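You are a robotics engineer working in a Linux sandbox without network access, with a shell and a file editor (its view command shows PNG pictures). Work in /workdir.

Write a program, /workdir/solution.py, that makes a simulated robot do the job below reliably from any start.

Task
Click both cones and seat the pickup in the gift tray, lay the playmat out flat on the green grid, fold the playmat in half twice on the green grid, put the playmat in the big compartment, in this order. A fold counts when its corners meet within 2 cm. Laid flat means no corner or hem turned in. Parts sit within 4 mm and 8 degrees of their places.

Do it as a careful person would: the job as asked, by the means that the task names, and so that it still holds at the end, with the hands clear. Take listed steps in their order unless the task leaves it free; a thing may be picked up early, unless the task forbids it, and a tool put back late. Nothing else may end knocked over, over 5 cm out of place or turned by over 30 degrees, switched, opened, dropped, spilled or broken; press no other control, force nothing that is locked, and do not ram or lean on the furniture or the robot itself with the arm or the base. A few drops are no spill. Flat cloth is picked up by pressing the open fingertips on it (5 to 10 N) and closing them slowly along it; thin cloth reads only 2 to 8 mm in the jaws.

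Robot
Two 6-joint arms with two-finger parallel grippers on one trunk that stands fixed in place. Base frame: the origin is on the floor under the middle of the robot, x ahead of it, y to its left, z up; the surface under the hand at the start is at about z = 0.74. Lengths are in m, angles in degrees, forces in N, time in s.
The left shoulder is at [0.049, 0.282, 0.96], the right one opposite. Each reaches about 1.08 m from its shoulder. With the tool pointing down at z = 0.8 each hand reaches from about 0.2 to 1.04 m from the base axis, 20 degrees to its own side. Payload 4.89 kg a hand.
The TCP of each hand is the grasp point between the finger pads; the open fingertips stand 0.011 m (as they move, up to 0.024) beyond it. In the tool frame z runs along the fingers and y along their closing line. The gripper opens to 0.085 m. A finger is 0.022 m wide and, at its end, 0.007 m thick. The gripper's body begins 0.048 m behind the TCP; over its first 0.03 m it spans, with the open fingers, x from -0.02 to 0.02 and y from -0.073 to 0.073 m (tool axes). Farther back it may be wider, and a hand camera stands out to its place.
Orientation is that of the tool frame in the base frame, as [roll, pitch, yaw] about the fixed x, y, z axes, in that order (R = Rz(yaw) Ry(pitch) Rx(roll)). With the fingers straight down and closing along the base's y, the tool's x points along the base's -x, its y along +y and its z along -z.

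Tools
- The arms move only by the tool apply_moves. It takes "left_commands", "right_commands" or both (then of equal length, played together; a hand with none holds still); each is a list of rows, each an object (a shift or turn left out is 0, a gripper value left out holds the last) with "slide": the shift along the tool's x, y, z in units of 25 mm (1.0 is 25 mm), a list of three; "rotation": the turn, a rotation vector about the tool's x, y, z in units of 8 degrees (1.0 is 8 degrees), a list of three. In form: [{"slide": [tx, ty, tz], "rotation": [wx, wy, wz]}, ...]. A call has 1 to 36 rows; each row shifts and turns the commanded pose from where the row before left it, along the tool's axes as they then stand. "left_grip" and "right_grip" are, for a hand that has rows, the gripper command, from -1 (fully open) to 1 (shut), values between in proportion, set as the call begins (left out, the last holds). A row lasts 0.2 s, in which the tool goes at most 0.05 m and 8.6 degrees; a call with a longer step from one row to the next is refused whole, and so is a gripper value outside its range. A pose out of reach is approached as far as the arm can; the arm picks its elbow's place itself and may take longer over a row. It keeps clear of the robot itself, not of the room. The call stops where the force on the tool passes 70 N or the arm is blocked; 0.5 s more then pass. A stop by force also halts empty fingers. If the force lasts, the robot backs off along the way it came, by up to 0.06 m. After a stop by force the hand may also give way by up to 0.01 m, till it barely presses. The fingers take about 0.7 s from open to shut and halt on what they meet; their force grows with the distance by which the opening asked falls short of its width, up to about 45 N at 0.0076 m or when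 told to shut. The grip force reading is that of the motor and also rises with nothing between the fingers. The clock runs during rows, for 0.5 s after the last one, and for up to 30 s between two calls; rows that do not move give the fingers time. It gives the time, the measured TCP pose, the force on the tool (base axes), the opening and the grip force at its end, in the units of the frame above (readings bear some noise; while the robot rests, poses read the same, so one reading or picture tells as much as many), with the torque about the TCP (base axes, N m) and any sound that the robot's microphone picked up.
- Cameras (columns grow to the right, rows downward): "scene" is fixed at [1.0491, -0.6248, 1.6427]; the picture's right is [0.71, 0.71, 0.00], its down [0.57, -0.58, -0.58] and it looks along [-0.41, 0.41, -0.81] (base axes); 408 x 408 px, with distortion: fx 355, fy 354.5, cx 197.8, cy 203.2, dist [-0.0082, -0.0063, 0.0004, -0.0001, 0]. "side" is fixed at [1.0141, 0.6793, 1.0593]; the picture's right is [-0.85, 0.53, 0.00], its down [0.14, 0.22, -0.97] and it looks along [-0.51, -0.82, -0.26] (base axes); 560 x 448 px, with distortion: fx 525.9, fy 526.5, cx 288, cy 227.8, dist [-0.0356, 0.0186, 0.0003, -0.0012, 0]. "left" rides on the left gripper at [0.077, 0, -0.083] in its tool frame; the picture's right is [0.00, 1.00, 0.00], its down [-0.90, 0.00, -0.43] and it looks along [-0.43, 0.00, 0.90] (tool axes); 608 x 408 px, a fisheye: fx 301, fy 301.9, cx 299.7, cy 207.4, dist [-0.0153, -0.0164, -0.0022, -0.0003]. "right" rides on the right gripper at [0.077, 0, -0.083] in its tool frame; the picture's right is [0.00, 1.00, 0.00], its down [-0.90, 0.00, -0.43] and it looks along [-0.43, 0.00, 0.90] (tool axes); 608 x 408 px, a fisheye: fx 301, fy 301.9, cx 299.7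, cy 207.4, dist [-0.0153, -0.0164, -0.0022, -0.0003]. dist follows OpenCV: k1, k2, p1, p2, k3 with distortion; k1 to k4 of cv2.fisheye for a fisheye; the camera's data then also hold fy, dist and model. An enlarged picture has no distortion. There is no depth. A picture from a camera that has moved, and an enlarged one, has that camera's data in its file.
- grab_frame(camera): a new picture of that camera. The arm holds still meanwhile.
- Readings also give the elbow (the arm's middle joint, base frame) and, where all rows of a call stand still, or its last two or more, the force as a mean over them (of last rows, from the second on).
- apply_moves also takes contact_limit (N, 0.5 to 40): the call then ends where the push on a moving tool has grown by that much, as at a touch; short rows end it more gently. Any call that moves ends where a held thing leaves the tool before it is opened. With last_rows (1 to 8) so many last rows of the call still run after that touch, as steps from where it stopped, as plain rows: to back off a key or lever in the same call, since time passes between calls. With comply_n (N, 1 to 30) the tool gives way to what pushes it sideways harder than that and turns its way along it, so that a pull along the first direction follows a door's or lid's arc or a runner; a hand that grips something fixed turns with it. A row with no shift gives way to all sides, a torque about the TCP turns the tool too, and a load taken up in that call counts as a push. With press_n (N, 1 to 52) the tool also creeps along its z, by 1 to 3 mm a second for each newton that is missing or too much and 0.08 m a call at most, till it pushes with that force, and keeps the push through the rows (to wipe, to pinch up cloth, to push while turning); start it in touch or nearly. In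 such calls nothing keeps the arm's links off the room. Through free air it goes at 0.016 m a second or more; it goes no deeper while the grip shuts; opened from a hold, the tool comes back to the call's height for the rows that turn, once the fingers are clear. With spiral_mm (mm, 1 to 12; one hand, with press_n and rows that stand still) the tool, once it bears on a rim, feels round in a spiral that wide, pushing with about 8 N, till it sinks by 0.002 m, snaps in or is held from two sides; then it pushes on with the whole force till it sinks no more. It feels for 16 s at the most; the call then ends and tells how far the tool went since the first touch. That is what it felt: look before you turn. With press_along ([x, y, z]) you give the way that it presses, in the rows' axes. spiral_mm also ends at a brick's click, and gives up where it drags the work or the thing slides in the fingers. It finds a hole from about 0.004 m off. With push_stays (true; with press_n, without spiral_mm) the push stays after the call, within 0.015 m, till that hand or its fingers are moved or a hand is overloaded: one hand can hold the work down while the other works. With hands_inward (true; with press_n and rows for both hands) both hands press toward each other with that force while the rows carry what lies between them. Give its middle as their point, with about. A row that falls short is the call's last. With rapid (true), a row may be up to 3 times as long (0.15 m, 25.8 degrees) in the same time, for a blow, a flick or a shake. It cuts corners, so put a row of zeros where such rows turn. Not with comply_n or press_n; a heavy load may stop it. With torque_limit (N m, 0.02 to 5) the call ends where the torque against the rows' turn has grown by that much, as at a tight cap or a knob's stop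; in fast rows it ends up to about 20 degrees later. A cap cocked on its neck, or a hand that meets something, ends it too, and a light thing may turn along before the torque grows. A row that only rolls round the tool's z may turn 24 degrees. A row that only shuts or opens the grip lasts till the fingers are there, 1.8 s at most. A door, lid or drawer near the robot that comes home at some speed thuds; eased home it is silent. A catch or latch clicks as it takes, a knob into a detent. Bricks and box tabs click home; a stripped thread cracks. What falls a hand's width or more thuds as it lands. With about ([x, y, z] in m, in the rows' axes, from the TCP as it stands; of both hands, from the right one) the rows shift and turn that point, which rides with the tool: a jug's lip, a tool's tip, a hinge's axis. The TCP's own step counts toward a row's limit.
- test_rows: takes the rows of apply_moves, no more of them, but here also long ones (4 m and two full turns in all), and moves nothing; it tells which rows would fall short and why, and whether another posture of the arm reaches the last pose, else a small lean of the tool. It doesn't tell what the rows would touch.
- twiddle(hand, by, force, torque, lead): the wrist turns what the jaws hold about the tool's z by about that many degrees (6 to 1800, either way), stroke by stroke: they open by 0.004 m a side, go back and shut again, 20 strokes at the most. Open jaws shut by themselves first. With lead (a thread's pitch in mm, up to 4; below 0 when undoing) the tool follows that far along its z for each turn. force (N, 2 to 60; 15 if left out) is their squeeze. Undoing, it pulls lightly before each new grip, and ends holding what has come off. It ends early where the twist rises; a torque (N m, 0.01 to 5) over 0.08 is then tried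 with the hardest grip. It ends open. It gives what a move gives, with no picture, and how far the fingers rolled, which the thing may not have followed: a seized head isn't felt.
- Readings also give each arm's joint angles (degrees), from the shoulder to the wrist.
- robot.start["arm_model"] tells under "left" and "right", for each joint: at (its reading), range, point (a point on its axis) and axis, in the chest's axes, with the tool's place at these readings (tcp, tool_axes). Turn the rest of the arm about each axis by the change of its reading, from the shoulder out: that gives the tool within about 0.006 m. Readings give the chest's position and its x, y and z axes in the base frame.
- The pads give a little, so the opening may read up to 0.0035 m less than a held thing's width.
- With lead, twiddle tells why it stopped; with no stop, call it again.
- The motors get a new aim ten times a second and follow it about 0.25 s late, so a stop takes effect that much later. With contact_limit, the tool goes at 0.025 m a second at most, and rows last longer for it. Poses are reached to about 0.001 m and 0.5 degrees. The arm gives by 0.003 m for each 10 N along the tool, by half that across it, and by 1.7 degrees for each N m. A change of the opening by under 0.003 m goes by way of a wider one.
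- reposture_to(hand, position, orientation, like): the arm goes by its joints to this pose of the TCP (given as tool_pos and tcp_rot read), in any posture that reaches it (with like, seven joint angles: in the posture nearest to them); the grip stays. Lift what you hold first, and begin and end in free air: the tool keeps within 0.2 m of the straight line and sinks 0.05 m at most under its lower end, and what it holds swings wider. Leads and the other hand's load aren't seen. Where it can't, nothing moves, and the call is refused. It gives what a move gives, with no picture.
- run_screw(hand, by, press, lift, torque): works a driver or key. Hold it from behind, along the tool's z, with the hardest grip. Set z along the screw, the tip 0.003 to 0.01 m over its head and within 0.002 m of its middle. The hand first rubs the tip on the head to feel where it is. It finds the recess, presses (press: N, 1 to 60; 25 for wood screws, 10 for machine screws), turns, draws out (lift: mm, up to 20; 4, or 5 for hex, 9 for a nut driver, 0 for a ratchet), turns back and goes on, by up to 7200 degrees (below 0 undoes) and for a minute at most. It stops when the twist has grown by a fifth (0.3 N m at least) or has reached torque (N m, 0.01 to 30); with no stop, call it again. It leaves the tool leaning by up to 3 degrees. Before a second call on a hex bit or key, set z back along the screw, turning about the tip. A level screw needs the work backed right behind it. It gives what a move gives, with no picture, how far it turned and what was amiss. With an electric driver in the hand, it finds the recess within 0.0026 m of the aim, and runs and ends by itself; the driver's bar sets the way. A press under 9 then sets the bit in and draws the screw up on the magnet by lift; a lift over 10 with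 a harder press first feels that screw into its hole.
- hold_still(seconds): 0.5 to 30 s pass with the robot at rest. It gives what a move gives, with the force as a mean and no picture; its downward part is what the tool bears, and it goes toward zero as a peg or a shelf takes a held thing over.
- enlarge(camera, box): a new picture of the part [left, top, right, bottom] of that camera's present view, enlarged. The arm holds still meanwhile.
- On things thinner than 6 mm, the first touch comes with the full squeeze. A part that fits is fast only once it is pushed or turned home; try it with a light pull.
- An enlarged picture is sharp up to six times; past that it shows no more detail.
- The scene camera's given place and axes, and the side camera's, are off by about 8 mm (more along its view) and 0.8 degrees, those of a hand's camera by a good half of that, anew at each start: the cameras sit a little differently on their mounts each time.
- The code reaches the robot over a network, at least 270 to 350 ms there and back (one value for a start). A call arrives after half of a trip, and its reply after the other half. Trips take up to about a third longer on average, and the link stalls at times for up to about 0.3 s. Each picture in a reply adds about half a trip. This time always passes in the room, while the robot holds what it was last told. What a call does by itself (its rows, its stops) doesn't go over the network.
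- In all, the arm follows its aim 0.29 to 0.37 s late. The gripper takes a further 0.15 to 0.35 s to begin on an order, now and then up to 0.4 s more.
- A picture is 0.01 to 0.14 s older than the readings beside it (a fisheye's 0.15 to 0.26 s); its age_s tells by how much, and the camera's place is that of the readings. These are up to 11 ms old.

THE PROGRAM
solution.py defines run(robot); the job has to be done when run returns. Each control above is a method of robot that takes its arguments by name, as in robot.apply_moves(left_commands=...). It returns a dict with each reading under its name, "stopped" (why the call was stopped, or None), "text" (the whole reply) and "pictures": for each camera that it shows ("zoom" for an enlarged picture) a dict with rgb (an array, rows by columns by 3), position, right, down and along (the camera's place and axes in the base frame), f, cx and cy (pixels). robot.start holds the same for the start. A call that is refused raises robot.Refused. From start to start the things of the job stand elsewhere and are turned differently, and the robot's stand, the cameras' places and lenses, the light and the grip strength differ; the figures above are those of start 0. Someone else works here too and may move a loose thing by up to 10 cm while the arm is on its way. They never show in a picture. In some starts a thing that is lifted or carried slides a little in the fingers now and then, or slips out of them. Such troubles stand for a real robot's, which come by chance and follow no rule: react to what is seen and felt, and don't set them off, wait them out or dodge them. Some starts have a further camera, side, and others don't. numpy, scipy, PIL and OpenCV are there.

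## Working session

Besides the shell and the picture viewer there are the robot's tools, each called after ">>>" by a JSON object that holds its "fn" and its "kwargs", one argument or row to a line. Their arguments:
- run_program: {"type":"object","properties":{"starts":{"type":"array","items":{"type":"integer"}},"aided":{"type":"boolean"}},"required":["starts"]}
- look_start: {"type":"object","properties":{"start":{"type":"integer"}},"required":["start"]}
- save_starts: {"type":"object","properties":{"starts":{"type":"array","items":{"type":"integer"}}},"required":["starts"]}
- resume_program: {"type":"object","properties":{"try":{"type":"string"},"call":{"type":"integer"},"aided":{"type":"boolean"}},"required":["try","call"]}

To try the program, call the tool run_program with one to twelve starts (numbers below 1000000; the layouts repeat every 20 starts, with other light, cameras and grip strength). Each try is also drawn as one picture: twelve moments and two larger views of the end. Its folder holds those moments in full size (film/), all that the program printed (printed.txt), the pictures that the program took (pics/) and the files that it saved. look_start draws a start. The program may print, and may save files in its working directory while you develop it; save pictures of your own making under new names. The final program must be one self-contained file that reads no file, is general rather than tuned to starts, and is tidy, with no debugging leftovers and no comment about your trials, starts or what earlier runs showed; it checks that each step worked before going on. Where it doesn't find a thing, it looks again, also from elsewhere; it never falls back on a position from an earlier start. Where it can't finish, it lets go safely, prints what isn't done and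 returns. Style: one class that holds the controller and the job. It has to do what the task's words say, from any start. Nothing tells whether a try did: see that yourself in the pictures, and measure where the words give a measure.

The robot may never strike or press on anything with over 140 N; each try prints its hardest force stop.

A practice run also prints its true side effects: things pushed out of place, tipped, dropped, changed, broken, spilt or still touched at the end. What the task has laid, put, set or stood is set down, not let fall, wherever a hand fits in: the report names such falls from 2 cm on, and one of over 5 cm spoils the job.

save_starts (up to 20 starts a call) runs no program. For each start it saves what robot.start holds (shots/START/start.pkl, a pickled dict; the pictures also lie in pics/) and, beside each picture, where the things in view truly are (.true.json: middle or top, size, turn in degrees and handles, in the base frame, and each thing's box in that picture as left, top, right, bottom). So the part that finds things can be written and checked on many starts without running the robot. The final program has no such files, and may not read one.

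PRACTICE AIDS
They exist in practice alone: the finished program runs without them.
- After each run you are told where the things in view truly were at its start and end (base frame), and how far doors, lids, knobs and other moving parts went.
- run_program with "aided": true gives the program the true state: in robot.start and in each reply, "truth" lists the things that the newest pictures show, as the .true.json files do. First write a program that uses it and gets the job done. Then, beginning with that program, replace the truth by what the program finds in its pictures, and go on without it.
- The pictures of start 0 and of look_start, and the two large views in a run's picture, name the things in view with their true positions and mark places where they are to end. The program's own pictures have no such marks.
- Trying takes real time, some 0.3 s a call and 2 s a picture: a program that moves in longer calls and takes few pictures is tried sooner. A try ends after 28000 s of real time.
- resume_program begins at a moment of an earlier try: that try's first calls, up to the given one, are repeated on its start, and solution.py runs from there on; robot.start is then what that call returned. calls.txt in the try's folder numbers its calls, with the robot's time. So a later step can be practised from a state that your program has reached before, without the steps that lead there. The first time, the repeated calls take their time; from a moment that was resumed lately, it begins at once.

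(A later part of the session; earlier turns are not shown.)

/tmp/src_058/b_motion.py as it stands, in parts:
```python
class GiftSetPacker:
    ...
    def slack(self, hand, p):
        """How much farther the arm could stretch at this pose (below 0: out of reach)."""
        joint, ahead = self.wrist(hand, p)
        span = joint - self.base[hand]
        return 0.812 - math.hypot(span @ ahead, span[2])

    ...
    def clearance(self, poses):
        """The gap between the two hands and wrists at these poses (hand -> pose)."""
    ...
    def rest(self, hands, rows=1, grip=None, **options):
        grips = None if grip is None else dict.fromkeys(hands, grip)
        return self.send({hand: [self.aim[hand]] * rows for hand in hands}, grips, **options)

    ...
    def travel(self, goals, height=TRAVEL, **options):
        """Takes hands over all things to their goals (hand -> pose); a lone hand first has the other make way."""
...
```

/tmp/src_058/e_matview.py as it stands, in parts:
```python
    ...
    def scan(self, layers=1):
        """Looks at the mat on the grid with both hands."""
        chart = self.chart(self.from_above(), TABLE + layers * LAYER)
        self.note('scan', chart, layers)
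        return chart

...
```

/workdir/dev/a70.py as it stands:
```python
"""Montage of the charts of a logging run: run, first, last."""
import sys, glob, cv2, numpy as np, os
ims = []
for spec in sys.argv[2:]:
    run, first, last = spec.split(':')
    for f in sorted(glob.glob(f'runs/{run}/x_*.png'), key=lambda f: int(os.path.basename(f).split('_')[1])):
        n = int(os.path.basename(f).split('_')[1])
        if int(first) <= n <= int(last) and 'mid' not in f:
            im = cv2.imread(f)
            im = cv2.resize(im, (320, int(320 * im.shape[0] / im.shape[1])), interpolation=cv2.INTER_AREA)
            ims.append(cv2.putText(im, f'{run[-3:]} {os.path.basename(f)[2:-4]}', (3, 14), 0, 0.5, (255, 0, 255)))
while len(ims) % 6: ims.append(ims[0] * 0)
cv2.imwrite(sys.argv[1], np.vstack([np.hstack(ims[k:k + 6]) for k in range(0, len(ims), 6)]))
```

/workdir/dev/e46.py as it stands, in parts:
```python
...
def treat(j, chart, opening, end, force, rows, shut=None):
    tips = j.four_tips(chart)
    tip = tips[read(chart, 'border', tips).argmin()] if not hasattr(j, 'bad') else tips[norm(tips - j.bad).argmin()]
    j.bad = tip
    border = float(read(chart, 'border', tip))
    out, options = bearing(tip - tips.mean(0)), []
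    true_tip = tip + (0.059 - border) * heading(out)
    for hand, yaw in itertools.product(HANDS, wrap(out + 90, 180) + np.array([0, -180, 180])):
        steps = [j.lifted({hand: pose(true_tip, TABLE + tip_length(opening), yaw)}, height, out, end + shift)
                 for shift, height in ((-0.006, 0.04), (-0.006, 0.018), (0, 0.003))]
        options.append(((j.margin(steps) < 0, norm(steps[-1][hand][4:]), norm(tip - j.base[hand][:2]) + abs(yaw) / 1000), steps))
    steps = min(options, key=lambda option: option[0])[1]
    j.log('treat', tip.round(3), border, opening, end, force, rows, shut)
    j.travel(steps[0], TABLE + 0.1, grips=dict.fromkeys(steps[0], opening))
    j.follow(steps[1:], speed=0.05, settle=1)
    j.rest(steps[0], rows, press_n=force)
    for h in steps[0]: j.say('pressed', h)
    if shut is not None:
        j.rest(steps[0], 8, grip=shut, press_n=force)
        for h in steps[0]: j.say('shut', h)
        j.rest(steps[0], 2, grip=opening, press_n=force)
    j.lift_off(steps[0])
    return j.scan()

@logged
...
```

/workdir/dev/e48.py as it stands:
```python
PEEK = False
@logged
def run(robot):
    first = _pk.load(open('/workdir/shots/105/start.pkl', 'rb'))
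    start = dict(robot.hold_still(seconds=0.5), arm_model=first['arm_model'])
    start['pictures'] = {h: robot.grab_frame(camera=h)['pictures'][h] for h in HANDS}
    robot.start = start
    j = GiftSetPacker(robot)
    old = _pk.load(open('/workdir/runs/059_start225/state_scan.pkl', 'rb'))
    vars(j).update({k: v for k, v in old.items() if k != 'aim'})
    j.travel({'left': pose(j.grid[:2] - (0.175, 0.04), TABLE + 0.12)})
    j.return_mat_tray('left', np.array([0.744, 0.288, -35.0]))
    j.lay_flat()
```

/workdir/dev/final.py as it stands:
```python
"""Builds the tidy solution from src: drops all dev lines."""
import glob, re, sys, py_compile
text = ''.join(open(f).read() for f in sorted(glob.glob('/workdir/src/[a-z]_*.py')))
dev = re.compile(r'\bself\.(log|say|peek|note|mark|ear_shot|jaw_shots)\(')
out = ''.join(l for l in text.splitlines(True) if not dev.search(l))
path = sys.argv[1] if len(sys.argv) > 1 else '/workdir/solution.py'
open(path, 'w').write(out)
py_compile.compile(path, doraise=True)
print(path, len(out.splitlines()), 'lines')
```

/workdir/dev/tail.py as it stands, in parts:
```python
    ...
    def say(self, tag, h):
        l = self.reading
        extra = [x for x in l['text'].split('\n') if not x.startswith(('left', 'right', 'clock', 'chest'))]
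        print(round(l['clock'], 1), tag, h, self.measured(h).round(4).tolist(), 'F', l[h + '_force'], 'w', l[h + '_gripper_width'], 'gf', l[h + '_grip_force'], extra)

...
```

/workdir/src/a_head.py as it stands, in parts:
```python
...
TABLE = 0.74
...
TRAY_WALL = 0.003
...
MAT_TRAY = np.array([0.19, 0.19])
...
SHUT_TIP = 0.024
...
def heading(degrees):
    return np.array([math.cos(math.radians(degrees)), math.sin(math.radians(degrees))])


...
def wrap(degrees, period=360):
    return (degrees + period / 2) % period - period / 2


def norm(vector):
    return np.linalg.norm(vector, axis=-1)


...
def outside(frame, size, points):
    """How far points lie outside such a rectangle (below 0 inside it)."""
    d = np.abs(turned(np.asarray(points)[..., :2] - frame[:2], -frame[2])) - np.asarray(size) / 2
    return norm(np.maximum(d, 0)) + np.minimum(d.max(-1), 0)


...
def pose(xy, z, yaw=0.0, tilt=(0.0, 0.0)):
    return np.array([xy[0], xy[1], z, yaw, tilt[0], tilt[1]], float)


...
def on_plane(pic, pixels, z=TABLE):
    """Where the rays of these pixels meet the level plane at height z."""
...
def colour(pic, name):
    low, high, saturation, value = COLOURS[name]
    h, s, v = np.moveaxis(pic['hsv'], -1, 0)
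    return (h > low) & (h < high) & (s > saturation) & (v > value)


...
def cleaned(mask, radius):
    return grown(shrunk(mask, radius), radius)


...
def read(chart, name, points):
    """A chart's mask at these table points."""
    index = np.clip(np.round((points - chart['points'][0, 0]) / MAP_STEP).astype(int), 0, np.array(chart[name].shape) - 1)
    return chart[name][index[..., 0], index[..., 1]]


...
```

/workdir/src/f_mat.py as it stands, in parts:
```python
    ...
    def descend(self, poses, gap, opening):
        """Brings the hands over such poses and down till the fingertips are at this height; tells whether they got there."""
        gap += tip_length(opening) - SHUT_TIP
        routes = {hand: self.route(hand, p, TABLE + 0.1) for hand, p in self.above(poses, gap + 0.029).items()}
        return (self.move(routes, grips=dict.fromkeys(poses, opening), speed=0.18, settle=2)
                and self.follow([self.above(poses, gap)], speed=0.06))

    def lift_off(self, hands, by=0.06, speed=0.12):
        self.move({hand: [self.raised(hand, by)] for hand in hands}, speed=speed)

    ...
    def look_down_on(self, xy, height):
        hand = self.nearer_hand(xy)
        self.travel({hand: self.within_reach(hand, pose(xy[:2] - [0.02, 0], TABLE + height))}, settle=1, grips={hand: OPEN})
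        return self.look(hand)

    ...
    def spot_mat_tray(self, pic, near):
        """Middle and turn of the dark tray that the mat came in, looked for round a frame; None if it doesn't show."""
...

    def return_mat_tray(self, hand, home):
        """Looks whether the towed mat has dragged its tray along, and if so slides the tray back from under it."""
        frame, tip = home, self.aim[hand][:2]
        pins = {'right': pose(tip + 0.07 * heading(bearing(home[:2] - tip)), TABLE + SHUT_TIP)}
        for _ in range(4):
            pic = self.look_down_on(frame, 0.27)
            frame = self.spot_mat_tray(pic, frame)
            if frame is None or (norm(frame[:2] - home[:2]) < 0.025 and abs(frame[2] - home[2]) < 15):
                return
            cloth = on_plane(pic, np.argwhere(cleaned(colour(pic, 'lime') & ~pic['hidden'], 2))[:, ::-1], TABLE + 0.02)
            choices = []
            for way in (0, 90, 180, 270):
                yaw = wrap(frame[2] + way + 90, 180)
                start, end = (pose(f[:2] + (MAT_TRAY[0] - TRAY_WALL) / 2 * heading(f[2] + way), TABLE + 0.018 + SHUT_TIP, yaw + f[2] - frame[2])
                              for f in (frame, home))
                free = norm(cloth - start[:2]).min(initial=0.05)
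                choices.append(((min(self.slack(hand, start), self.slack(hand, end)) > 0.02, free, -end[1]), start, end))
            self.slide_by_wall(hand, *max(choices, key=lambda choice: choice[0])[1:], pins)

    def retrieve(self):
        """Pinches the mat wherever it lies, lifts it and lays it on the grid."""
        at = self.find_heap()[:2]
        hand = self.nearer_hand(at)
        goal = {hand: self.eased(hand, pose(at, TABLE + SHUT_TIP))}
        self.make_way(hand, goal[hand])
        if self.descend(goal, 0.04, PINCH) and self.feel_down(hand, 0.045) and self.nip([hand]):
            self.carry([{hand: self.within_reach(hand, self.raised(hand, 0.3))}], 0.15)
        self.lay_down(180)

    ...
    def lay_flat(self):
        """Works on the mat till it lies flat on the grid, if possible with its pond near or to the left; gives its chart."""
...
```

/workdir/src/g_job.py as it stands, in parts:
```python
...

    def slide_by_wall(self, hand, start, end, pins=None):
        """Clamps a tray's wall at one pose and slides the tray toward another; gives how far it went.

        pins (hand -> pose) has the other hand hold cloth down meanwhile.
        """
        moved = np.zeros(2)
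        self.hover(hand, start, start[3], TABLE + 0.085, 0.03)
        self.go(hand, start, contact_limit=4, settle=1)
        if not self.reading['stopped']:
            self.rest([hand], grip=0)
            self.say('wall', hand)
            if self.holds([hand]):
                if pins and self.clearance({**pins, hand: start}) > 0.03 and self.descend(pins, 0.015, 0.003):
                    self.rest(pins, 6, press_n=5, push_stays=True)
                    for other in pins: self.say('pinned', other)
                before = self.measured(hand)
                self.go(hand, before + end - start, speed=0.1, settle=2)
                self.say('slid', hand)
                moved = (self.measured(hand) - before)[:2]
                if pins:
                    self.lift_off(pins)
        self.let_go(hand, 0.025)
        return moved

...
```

```bash
cd /workdir && grep -vE "^STATE|rubbed|pinched" runs/061_start225/log.txt | cut -c1-220; python3 dev/a70.py view/v2.png 061_start225:1:30; ls runs/061_start225/pics | grep png | sed -n '46,62p' | tr '\n' ' '
```

```text
257.4 mat tray 0.54 [  0.642   0.168 -51.   ]
267.0 wall left [0.5821, 0.2404, 0.7812, 39.1999, -0.0143, -0.1407] F [0.3, -0.9, 0.3] w 0.0029 gf 35.0 []
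276.9 pinned right [0.429, 0.0165, 0.7685, -0.1, 0.0002, 0.1] F [-0.3, 0.2, 1.1] w 0.0021 gf 0.1 []
279.8 slid left [0.6591, 0.3345, 0.781, 53.3, -0.882, 0.6574] F [-19.7, -20.3, 8.1] w 0.0097 gf 40.1 []
284.0 SLIP stopped in row 1 (right hand): the held thing left the tool; the commanded pose is now the measured one
294.8 mat tray 0.65 [  0.615   0.12  -95.   ]
305.3 wall left [0.5214, 0.1281, 0.7816, 85.1, -0.0085, -0.0996] F [-0.3, -1.0, 0.3] w 0.003 gf 35.6 []
308.8 slid left [0.6899, 0.2122, 0.7818, 145.3, 0.0822, -0.0569] F [0.3, 0.0, -0.3] w 0.003 gf 34.8 []
319.0 mat tray 0.54 [   0.738    0.279 -125.   ]
328.9 wall left [0.6617, 0.3321, 0.7816, 55.0003, -0.3031, 0.0902] F [0.4, 0.6, 0.9] w 0.0027 gf 34.9 []
337.7 pinned right [0.4285, 0.0166, 0.7689, -0.0001, -0.1, -0.1] F [0.2, -0.2, 0.2] w 0.0019 gf 0.0 []
341.3 slid left [0.6913, 0.2113, 0.782, 144.7997, -0.2787, -0.0481] F [-0.2, 0.0, 0.7] w 0.0027 gf 35.9 []
355.9 mat tray 0.67 [   0.738    0.294 -125.   ]
365.3 wall left [0.6612, 0.3488, 0.7826, 54.7001, 0.1394, 0.0238] F [-1.7, 1.1, 1.8] w 0.0029 gf 35.6 []
374.2 pinned right [0.4283, 0.0155, 0.7677, 0.1, 0.1, 0.0002] F [-0.2, -0.4, -0.8] w 0.0019 gf 0.1 []
377.8 slid left [0.6905, 0.2132, 0.7824, 144.6997, 0.2788, 0.0477] F [-0.7, 0.2, 0.7] w 0.0029 gf 35.1 []
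388.2 flatness [ 0.85  0.2  90.  ] [0.145 0.06 ] 0.047 [0.036 0.033 0.032 0.029] -0.003 0.124 False False
396.6 heap (array([  0.9223305 ,   0.25801885, -26.9060936 ]), True)
416.4 LAY DOWN None [0.0016, 0.085]
433.7 flatness [ 0.45  -0.024 -1.569] [0.287 0.151] 0.303 [ 0.     0.067  0.035 -0.   ] -0.001 0.033 False False
433.7 spread plan 3.22 -55 -180 (np.True_, np.float64(-0.002), np.float64(93.72409827080101)) {-1: array([ 0.481, -0.06 ]), 1: array([ 0.549, -0.023])}
433.7 rub [[[0.497, -0.076], [0.44, -0.129]], [[0.57, -0.035], [0.671, 0.02]]] {'left': array([-61., -15.,  26.]), 'right': array([-61.,  15., -26.])}
455.0 flatness [ 0.518 -0.011  3.991] [0.324 0.143] 0.314 [ 0.005  0.086  0.087 -0.   ] -0.001 -0.016 False False
455.0 spread plan 3.03 -45 -90 (np.True_, np.float64(-0.002), np.float64(87.56729831983155)) {-1: array([ 0.575, -0.036]), 1: array([0.627, 0.017])}
455.0 rub [[[0.589, -0.064], [0.488, -0.18]], [[0.666, 0.009], [0.696, 0.021]]] {'left': array([-47., -14.,  15.]), 'right': array([-47.,  14., -15.])}
471.2 SLIP stopped in row 3 (right hand): the held thing left the tool; the commanded pose is now the measured one
476.6 flatness [ 0.483 -0.072 45.637] [0.171 0.295] 0.348 [0.024 0.085 0.    0.003] -0.001 0.005 False False
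476.6 spread plan 2.12 -72 -180 (np.True_, np.float64(-0.002), np.float64(36.30888090930631)) {-1: array([ 0.492, -0.149]), 1: array([ 0.572, -0.121])}
530.6 stretched 0.056
552.1 flatness [ 0.527  0.023 10.649] [0.334 0.19 ] 0.431 [0.044 0.061 0.022 0.021] -0.001 -0.012 False False
552.1 spread plan 1.67 -62 0 (np.False_, -0.011, np.float64(51.47501054989064)) {-1: array([ 0.524, -0.031]), 1: array([0.652, 0.038])}
552.1 rub [[[0.526, -0.051], [0.439, -0.111]], [[0.674, 0.023], [0.68, 0.013]]] {'left': array([-64.,   0.,   0.]), 'right': array([116.,   0.,   0.])}
573.0 flatness [ 0.526  0.023 12.529] [0.337 0.19 ] 0.451 [0.045 0.066 0.012 0.02 ] -0.001 -0.013 False False
573.0 spread plan 2.48 -74 0 (np.False_, -0.011, np.float64(72.21093806636492)) {-1: array([ 0.387, -0.026]), 1: array([0.651, 0.03 ])}
601.6 stretched 0.163
624.9 flatness [ 0.568 -0.04  91.89 ] [0.411 0.221] 0.45 [0.041 0.06  0.043 0.022] -0.001 0.023 False False
624.9 spread plan 1.44 -219 -180 (np.False_, -0.011, np.float64(119.37609503265276)) {-1: array([0.665, 0.127]), 1: array([ 0.504, -0.072])}
646.8 stretched 0.143
668.3 flatness [ 0.517 -0.042 88.025] [0.361 0.306] 0.949 [0.051 0.057 0.057 0.054] 0.015 0.003 True True
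668.3 tauten 0.023 1 2 0.012
668.3 rub [[[0.636, 0.099], [0.653, 0.098]], [[0.398, 0.119], [0.383, 0.121]]] {'left': array([-95.,   0.,   0.]), 'right': array([85.,  0.,  0.])}
686.6 flatness [ 0.519 -0.04  88.248] [0.366 0.308] 0.961 [0.049 0.056 0.064 0.054] 0.019 0.004 True True
686.6 tauten 0.018 1 3 0.019
686.6 rub [[[0.644, 0.099], [0.655, 0.112]], [[0.382, -0.181], [0.371, -0.194]]] {'left': array([-43.,   0.,   0.]), 'right': array([-43.,   0.,   0.])}
702.8 flatness [ 0.511 -0.049 86.463] [0.354 0.304] 0.937 [0.051 0.058 0.064 0.056] 0.019 0.005 True True
702.8 tauten 0.017 0 1 -0.014
702.8 rub [[[0.621, -0.198], [0.633, -0.213]], [[0.395, 0.113], [0.387, 0.124]]] {'left': array([36.,  0.,  0.]), 'right': array([36.,  0.,  0.])}
719.0 flatness [ 0.512 -0.047 85.781] [0.362 0.31 ] 0.969 [0.056 0.058 0.065 0.057] 0.021 0.018 True False
719.0 tauten 0.013 1 3 0.024
719.0 rub [[[0.644, 0.095], [0.654, 0.105]], [[0.378, -0.188], [0.368, -0.199]]] {'left': array([-43.,   0.,   0.]), 'right': array([-43.,   0.,   0.])}
734.9 flatness [ 0.507 -0.055 85.601] [0.356 0.302] 0.945 [0.054 0.059 0.063 0.056] 0.02 0.015 True False
734.9 smooth [ 0.636 -0.237]
757.3 flatness [ 0.509 -0.056 85.574] [0.359 0.302] 0.952 [0.054 0.059 0.064 0.058] 0.021 0.018 True False
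757.3 onto grid [0.006 0.03 ]
757.3 rub [[[0.389, 0.108], [0.395, 0.138]], [[0.641, 0.091], [0.647, 0.121]]] {'left': array([-94.,   0.,   0.]), 'right': array([86.,  0.,  0.])}
776.6 flatness [ 0.515 -0.031 86.1  ] [0.362 0.301] 0.96 [0.056 0.059 0.064 0.057] 0.022 -0.005 True True
wall 1449 Wed Dec 23 08:02:32 2026
```

View /workdir/view/v2.png

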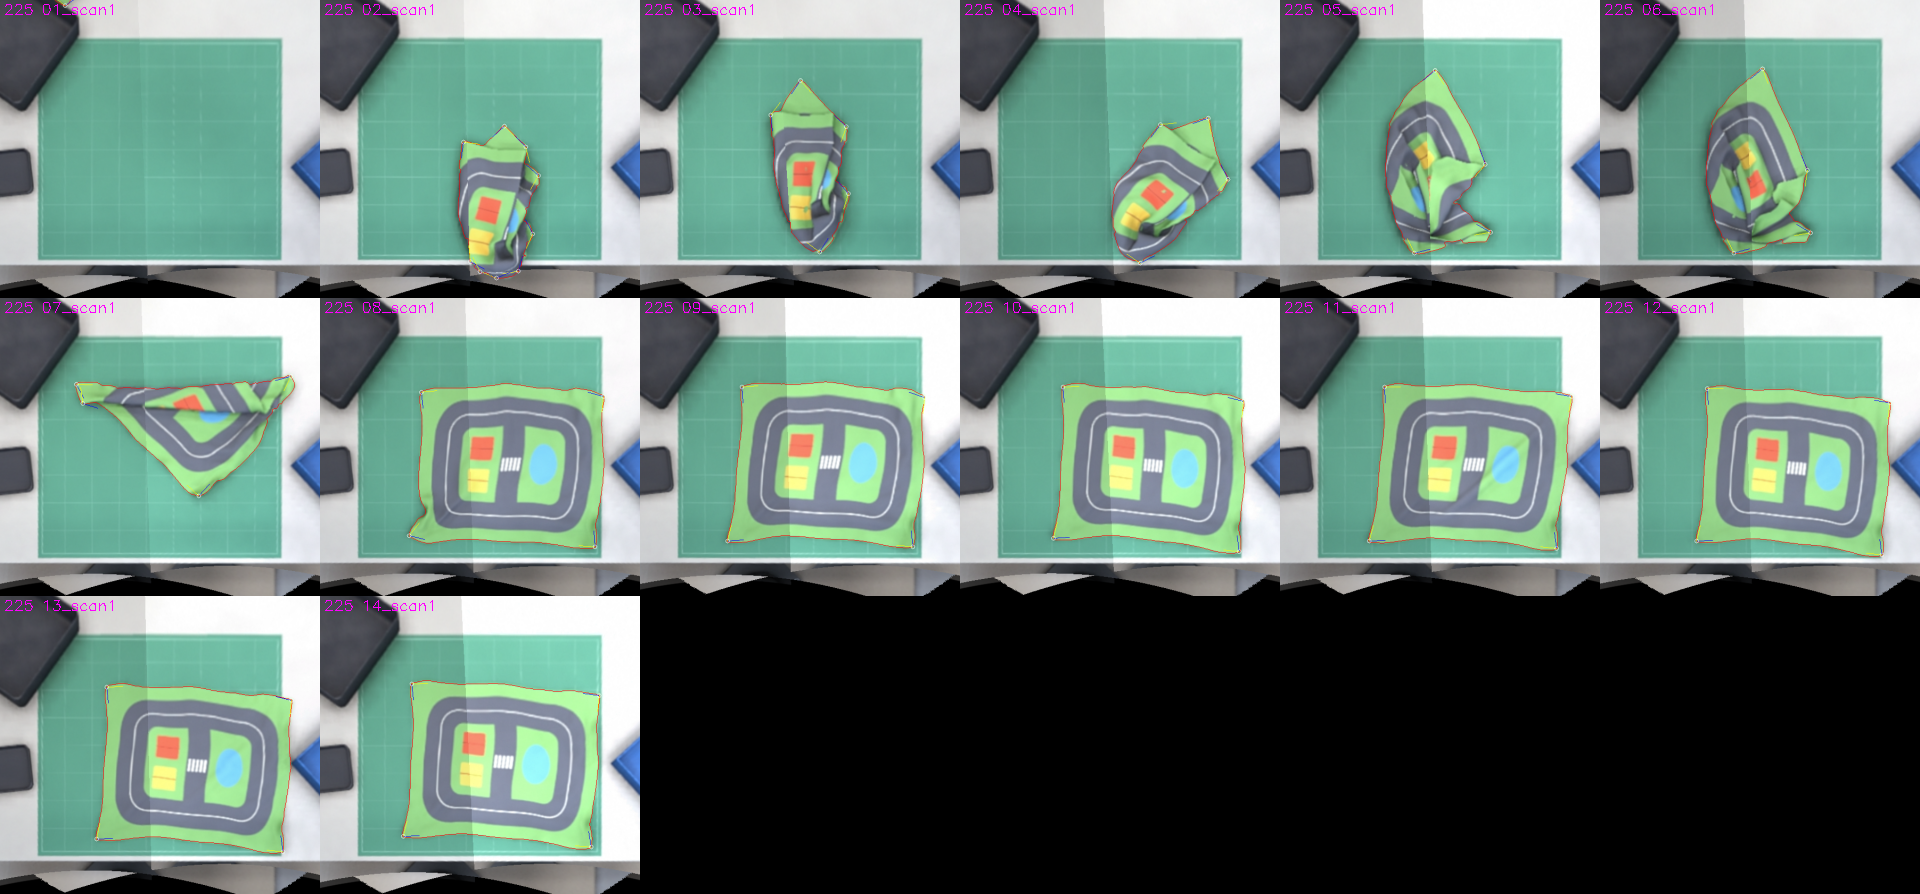

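```bash
cd /workdir && python3 - <<'EOF'
def sub(path, old, new):
    t = open(path).read()
    assert t.count(old) == 1, (path, old, t.count(old))
    open(path, 'w').write(t.replace(old, new))

sub('src/g_job.py', '''    def slide_by_wall(self, hand, start, end, pins=None):
        """Clamps a tray's wall at one pose and slides the tray toward another; gives how far it went.

        pins (hand -> pose) has the other hand hold cloth down meanwhile.
        """
''', '''    def slide_by_wall(self, hand, start, end):
        """Clamps a tray's wall at one pose and slides the tray toward another; gives how far it went."""
''')
sub('src/g_job.py', '''                if pins and self.clearance({**pins, hand: start}) > 0.03 and self.descend(pins, 0.015, 0.003):
                    self.rest(pins, 6, press_n=5, push_stays=True)
                    for other in pins: self.say('pinned', other)
''', '')
sub('src/g_job.py', '''                if pins:
                    self.lift_off(pins)
''', '')
t = open('src/f_mat.py').read()
a, b = t.index('    def return_mat_tray('), t.index('    def retrieve(self):')
t = t[:a] + '''    def return_mat_tray(self, hand, home):
        """Looks whether the mat has dragged its tray along; if so, slides the tray back and lifts the mat off it."""
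        for attempt in range(3):
            pic = self.look_down_on(home, 0.27)
            frame = self.spot_mat_tray(pic, home)
            if frame is None or (norm(frame[:2] - home[:2]) < 0.025 and abs(frame[2] - home[2]) < 15):
                return
            cloth = on_plane(pic, np.argwhere(cleaned(colour(pic, 'lime') & ~pic['hidden'], 2))[:, ::-1], TABLE + 0.02)
            choices = []
            for way in (0, 90, 180, 270):
                yaw = wrap(frame[2] + way + 90, 180) - frame[2]
                start, end = (pose(f[:2] + (MAT_TRAY[0] - TRAY_WALL) / 2 * heading(f[2] + way), TABLE + 0.018 + SHUT_TIP, f[2] + yaw)
                              for f in (frame, home))
                free = norm(cloth - start[:2]).min(initial=0.05)
                choices.append(((min(self.slack(hand, start), self.slack(hand, end)) > 0.02, free, -end[1]), start, end))
            self.slide_by_wall(hand, *max(choices, key=lambda choice: choice[0])[1:])
            if attempt < 2 and (outside(frame, MAT_TRAY, cloth) < -0.01).sum() > 200:
                self.retrieve()

''' + t[b:]
open('src/f_mat.py', 'w').write(t)
sub('dev/e48.py', '''    j.travel({'left': pose(j.grid[:2] - (0.175, 0.04), TABLE + 0.12)})
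''', '')
sub('dev/e48.py', '''    j.lay_flat()
''', '''    j.scan()
''')
EOF
dev/build.sh dev/e48.py
```

```text
(no output)
```

>>> {"fn": "resume_program", "kwargs": {
  "try": "058_start225",
  "call": 121
}}

```text
start 225: the program ran to its end; ended at 344 s after 43 calls; force stops 0; side effects: none; picture: runs/062_start225/film.png
truly, at the start (base frame, m): gift tray middle [0.533, -0.251, 0.76], turned 43.0 degrees; mini pickup middle [0.515, 0.097, 0.753], turned 82.0 degrees; traffic cone middle [0.506, 0.02, 0.76], turned 158.0 degrees; traffic cone middle [0.511, 0.424, 0.764], turned -141.0 degrees; playmat middle [0.743, 0.285, 0.76], its own corners [[0.74, 0.403, 0.745], [0.651, 0.248, 0.746], [0.747, 0.166, 0.778], [0.846, 0.327, 0.745]], 29% lying open; green grid top [0.55, 0.01, 0.74], turned 90.0 degrees; big compartment top [0.507, -0.223, 0.744], turned 43.0 degrees; toy tray middle [0.496, 0.355, 0.746], turned -84.0 degrees; red plug middle [0.495, 0.582, 0.746], turned 0.0 degrees; green plug middle [0.545, 0.607, 0.746], turned 0.0 degrees; mat tray middle [0.744, 0.288, 0.757], turned -125.0 degrees; supply switch middle [0.691, 0.67, 0.815], turned to -12.0 degrees (shut -12.0, open 12.0); yellow plug middle [0.395, 0.577, 0.746], turned 0.0 degrees; black plug middle [0.445, 0.625, 0.746], turned 0.0 degrees
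truly, at the end (base frame, m): gift tray middle [0.532, -0.431, 0.76], turned 43.0 degrees; mini pickup middle [0.61, -0.514, 0.775], turned 42.0 degrees; traffic cone middle [0.667, -0.462, 0.79], turned 149.0 degrees; traffic cone middle [0.552, -0.568, 0.79], turned 142.0 degrees; playmat middle [0.431, -0.022, 0.752], its own corners [[0.533, -0.011, 0.742], [0.444, 0.005, 0.741], [0.552, -0.023, 0.741], [0.548, -0.085, 0.744]], 22% lying open; green grid top [0.55, 0.01, 0.74], turned 90.0 degrees; big compartment top [0.506, -0.403, 0.744], turned 43.0 degrees; toy tray middle [0.496, 0.355, 0.746], turned -84.0 degrees; mat tray middle [0.739, 0.281, 0.757], turned -125.0 degrees
truly, parts that move: supply switch turns from -12 (shut) to 12 (open) degrees: -12 at the start, -12 to -12 on the way, -12 at the end
```

```bash
cd /workdir && cp dev/solution_058.txt solution.py; grep -vE "^STATE" runs/062_start225/log.txt | cut -c1-220
```

```text
253.7 mat tray 0.54 [  0.642   0.168 -51.   ]
263.2 wall left [0.5834, 0.2403, 0.7823, 38.7993, 0.0948, -0.4371] F [0.0, -0.7, 0.1] w 0.0026 gf 35.4 []
266.0 slid left [0.667, 0.3428, 0.7822, 54.8986, 0.0973, -0.5573] F [0.8, -0.2, -0.8] w 0.0026 gf 35.2 []
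279.2 heap (array([  0.63039958,   0.12914596, -37.03039169]), True)
299.3 pinched left [0.6311, 0.1293, 0.7723, 0.2, 0.3, 0.001] F [-0.2, 0.6, 0.4] w 0.0029 gf 29.7 []
302.5 LAY DOWN None [0.0029, 0.085]
318.3 mat tray 0.76 [  0.642   0.063 -29.   ]
328.0 wall left [0.7235, 0.0176, 0.7821, 61.1, -0.0483, -0.0875] F [-0.2, -1.9, -1.0] w 0.0028 gf 35.1 []
331.8 slid left [0.8199, 0.2337, 0.7822, 55.2999, 0.0253, -0.1391] F [-1.8, -1.1, 1.7] w 0.0028 gf 35.8 []
338.1 mat tray 0.88 [  0.738   0.282 -35.   ]
342.9 flatness [ 0.442 -0.006 79.216] [0.147 0.235] 0.205 [0.045 0.021 0.013 0.011] -0.001 0.021 False False
wall 223 Wed Dec 23 08:18:13 2026
```

View /workdir/runs/062_start225/film.png

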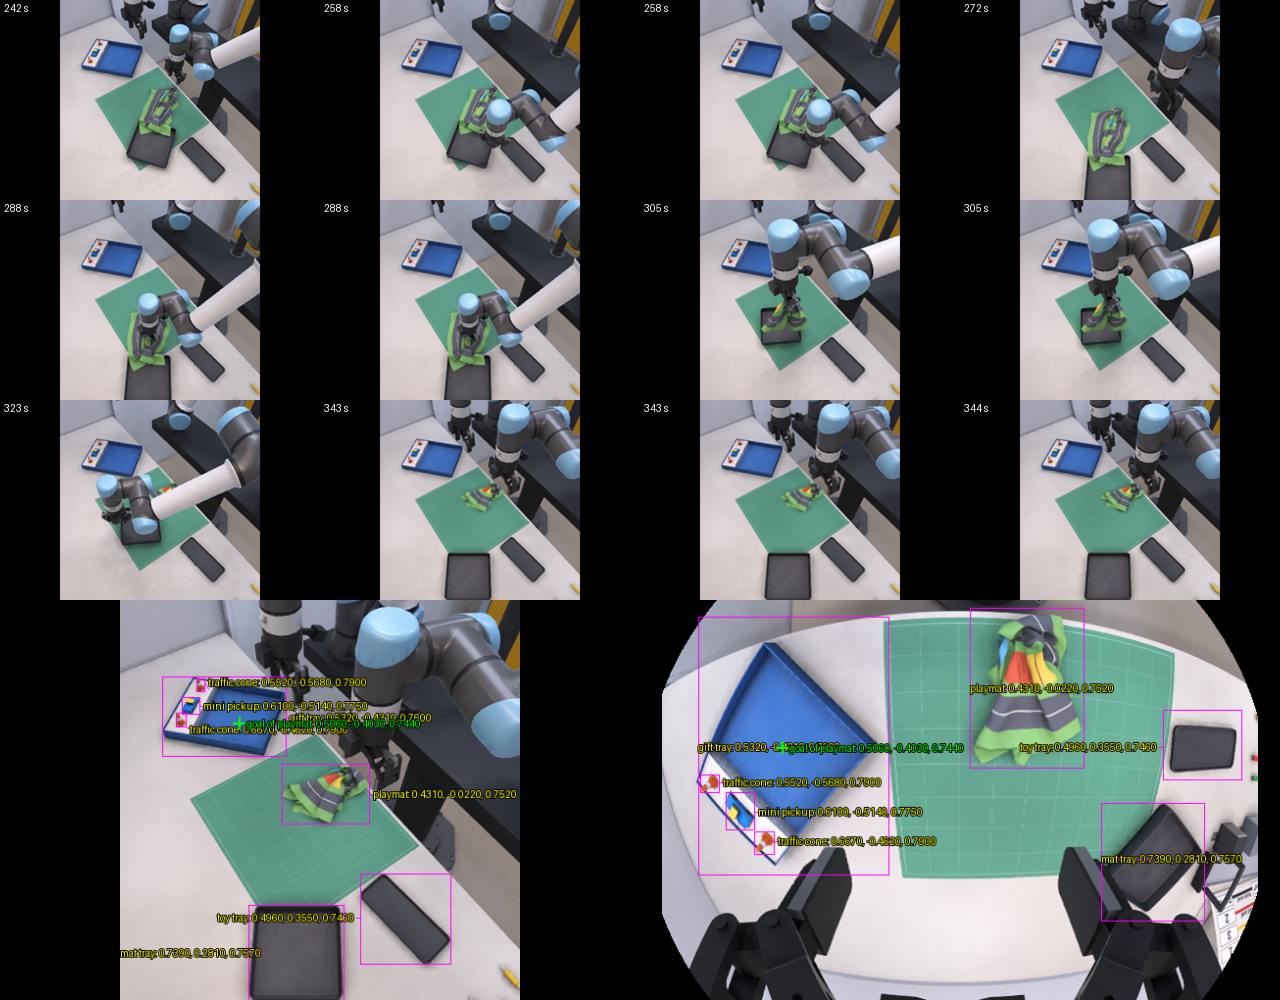

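```bash
cd /workdir && python3 dev/final.py && python3 dev/lint.py solution.py && diff dev/solution_058.txt solution.py; cp solution.py dev/solution_063.txt
```

```text
/workdir/solution.py 2069 lines
undefined set()
unused method __init__
unused attrs set()
long lines 16 158
38a39
> MAT_TRAY = np.array([0.19, 0.19])
1472a1474,1478
>     def look_down_on(self, xy, height):
>         hand = self.nearer_hand(xy)
>         self.travel({hand: self.within_reach(hand, pose(xy[:2] - [0.02, 0], TABLE + height))}, settle=1, grips={hand: OPEN})
>         return self.look(hand)
> 
1478,1480c1484
<             hand = self.nearer_hand(seen[0])
<             self.travel({hand: self.within_reach(hand, pose(seen[0][:2] - [0.02, 0], TABLE + height))}, settle=1, grips={hand: OPEN})
<             seen = self.spot_heap([self.look(hand)]) or self.search(self.spot_heap)
---
>             seen = self.spot_heap([self.look_down_on(seen[0], height)]) or self.search(self.spot_heap)
1489a1494
>             home = self.spot_mat_tray(self.look_down_on(heap, 0.24), heap)
1495a1501,1502
>                 if home is not None:
>                     self.return_mat_tray(hand, home)
1507a1515,1548
>     def spot_mat_tray(self, pic, near):
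>         """Middle and turn of the dark tray that the mat came in, looked for round a frame; None if it doesn't show."""
>         points, patch = lattice(np.r_[near[:2], 0], (0.72, 0.72), 0.003), lattice(np.zeros(3), (0.3, 0.3), 0.003)
>         bare = colour(pic, 'teal') | ((pic['hsv'][..., 1] < 0.15) & (pic['hsv'][..., 2] > 0.5))
>         dark = (pic['hsv'][..., 2] < 0.35) & ~bare & ~colour(pic, 'lime')
>         shade = sample(pic, (1.0 * dark - bare) * ~pic['hidden'], at_height(points, TABLE + TRAY_RIM))
>         fits = []
>         for yaw in near[2] + np.arange(-44, 45, 2):
>             edge = outside(np.array([0, 0, yaw]), MAT_TRAY, patch)
>             model = 0.1 * (edge < 0) + (np.abs(edge + 0.005) < 0.005) - (np.abs(edge - 0.007) < 0.005)
>             scores = cv2.filter2D(shade, -1, model / np.abs(model).sum())
>             fits.append((scores.max(), np.r_[points.reshape(-1, 2)[scores.argmax()], yaw]))
>         score, frame = max(fits, key=lambda fit: fit[0])
>         return frame if score > 0.45 else None
> 
>     def return_mat_tray(self, hand, home):
>         """Looks whether the mat has dragged its tray along; if so, slides the tray back and lifts the mat off it."""
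>         for attempt in range(3):
>             pic = self.look_down_on(home, 0.27)
>             frame = self.spot_mat_tray(pic, home)
>             if frame is None or (norm(frame[:2] - home[:2]) < 0.025 and abs(frame[2] - home[2]) < 15):
>                 return
>             cloth = on_plane(pic, np.argwhere(cleaned(colour(pic, 'lime') & ~pic['hidden'], 2))[:, ::-1], TABLE + 0.02)
>             choices = []
>             for way in (0, 90, 180, 270):
>                 yaw = wrap(frame[2] + way + 90, 180) - frame[2]
>                 start, end = (pose(f[:2] + (MAT_TRAY[0] - TRAY_WALL) / 2 * heading(f[2] + way), TABLE + 0.018 + SHUT_TIP, f[2] + yaw)
>                               for f in (frame, home))
>                 free = norm(cloth - start[:2]).min(initial=0.05)
>                 choices.append(((min(self.slack(hand, start), self.slack(hand, end)) > 0.02, free, -end[1]), start, end))
>             self.slide_by_wall(hand, *max(choices, key=lambda choice: choice[0])[1:])
>             if attempt < 2 and (outside(frame, MAT_TRAY, cloth) < -0.01).sum() > 200:
>                 self.retrieve()
> 
1945c1986,2000
<     # ------------------------------------------------------------ the gift tray
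---
>     # ------------------------------------------------------------ sliding trays
> 
>     def slide_by_wall(self, hand, start, end):
>         """Clamps a tray's wall at one pose and slides the tray toward another; gives how far it went."""
>         moved = np.zeros(2)
>         self.hover(hand, start, start[3], TABLE + 0.085, 0.03)
>         self.go(hand, start, contact_limit=4, settle=1)
>         if not self.reading['stopped']:
>             self.rest([hand], grip=0)
>             if self.holds([hand]):
>                 before = self.measured(hand)
>                 self.go(hand, before + end - start, speed=0.1, settle=2)
>                 moved = (self.measured(hand) - before)[:2]
>         self.let_go(hand, 0.025)
>         return moved
1954,1967c2009,2013
<             self.hover(hand, goal, goal[3], TABLE + 0.085, 0.03)
<             self.go(hand, goal, contact_limit=4, settle=1)
<             if not self.reading['stopped']:
<                 self.rest([hand], grip=0)
<                 if self.holds([hand]):
<                     before = self.measured(hand)
<                     self.go(hand, before + np.r_[by, 0, 0, 0, 0], speed=0.1, settle=2)
<                     moved = (self.measured(hand) - before)[:2]
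<                     self.tray[:2] += moved
<                     by = by - moved
<                     if norm(by) < 0.01:
<                         self.let_go(hand, 0.025)
<                         return
<             self.let_go(hand, 0.03)
---
>             moved = self.slide_by_wall(hand, goal, goal + np.r_[by, 0, 0, 0, 0])
>             self.tray[:2] += moved
>             by = by - moved
>             if norm(by) < 0.01:
>                 return
```

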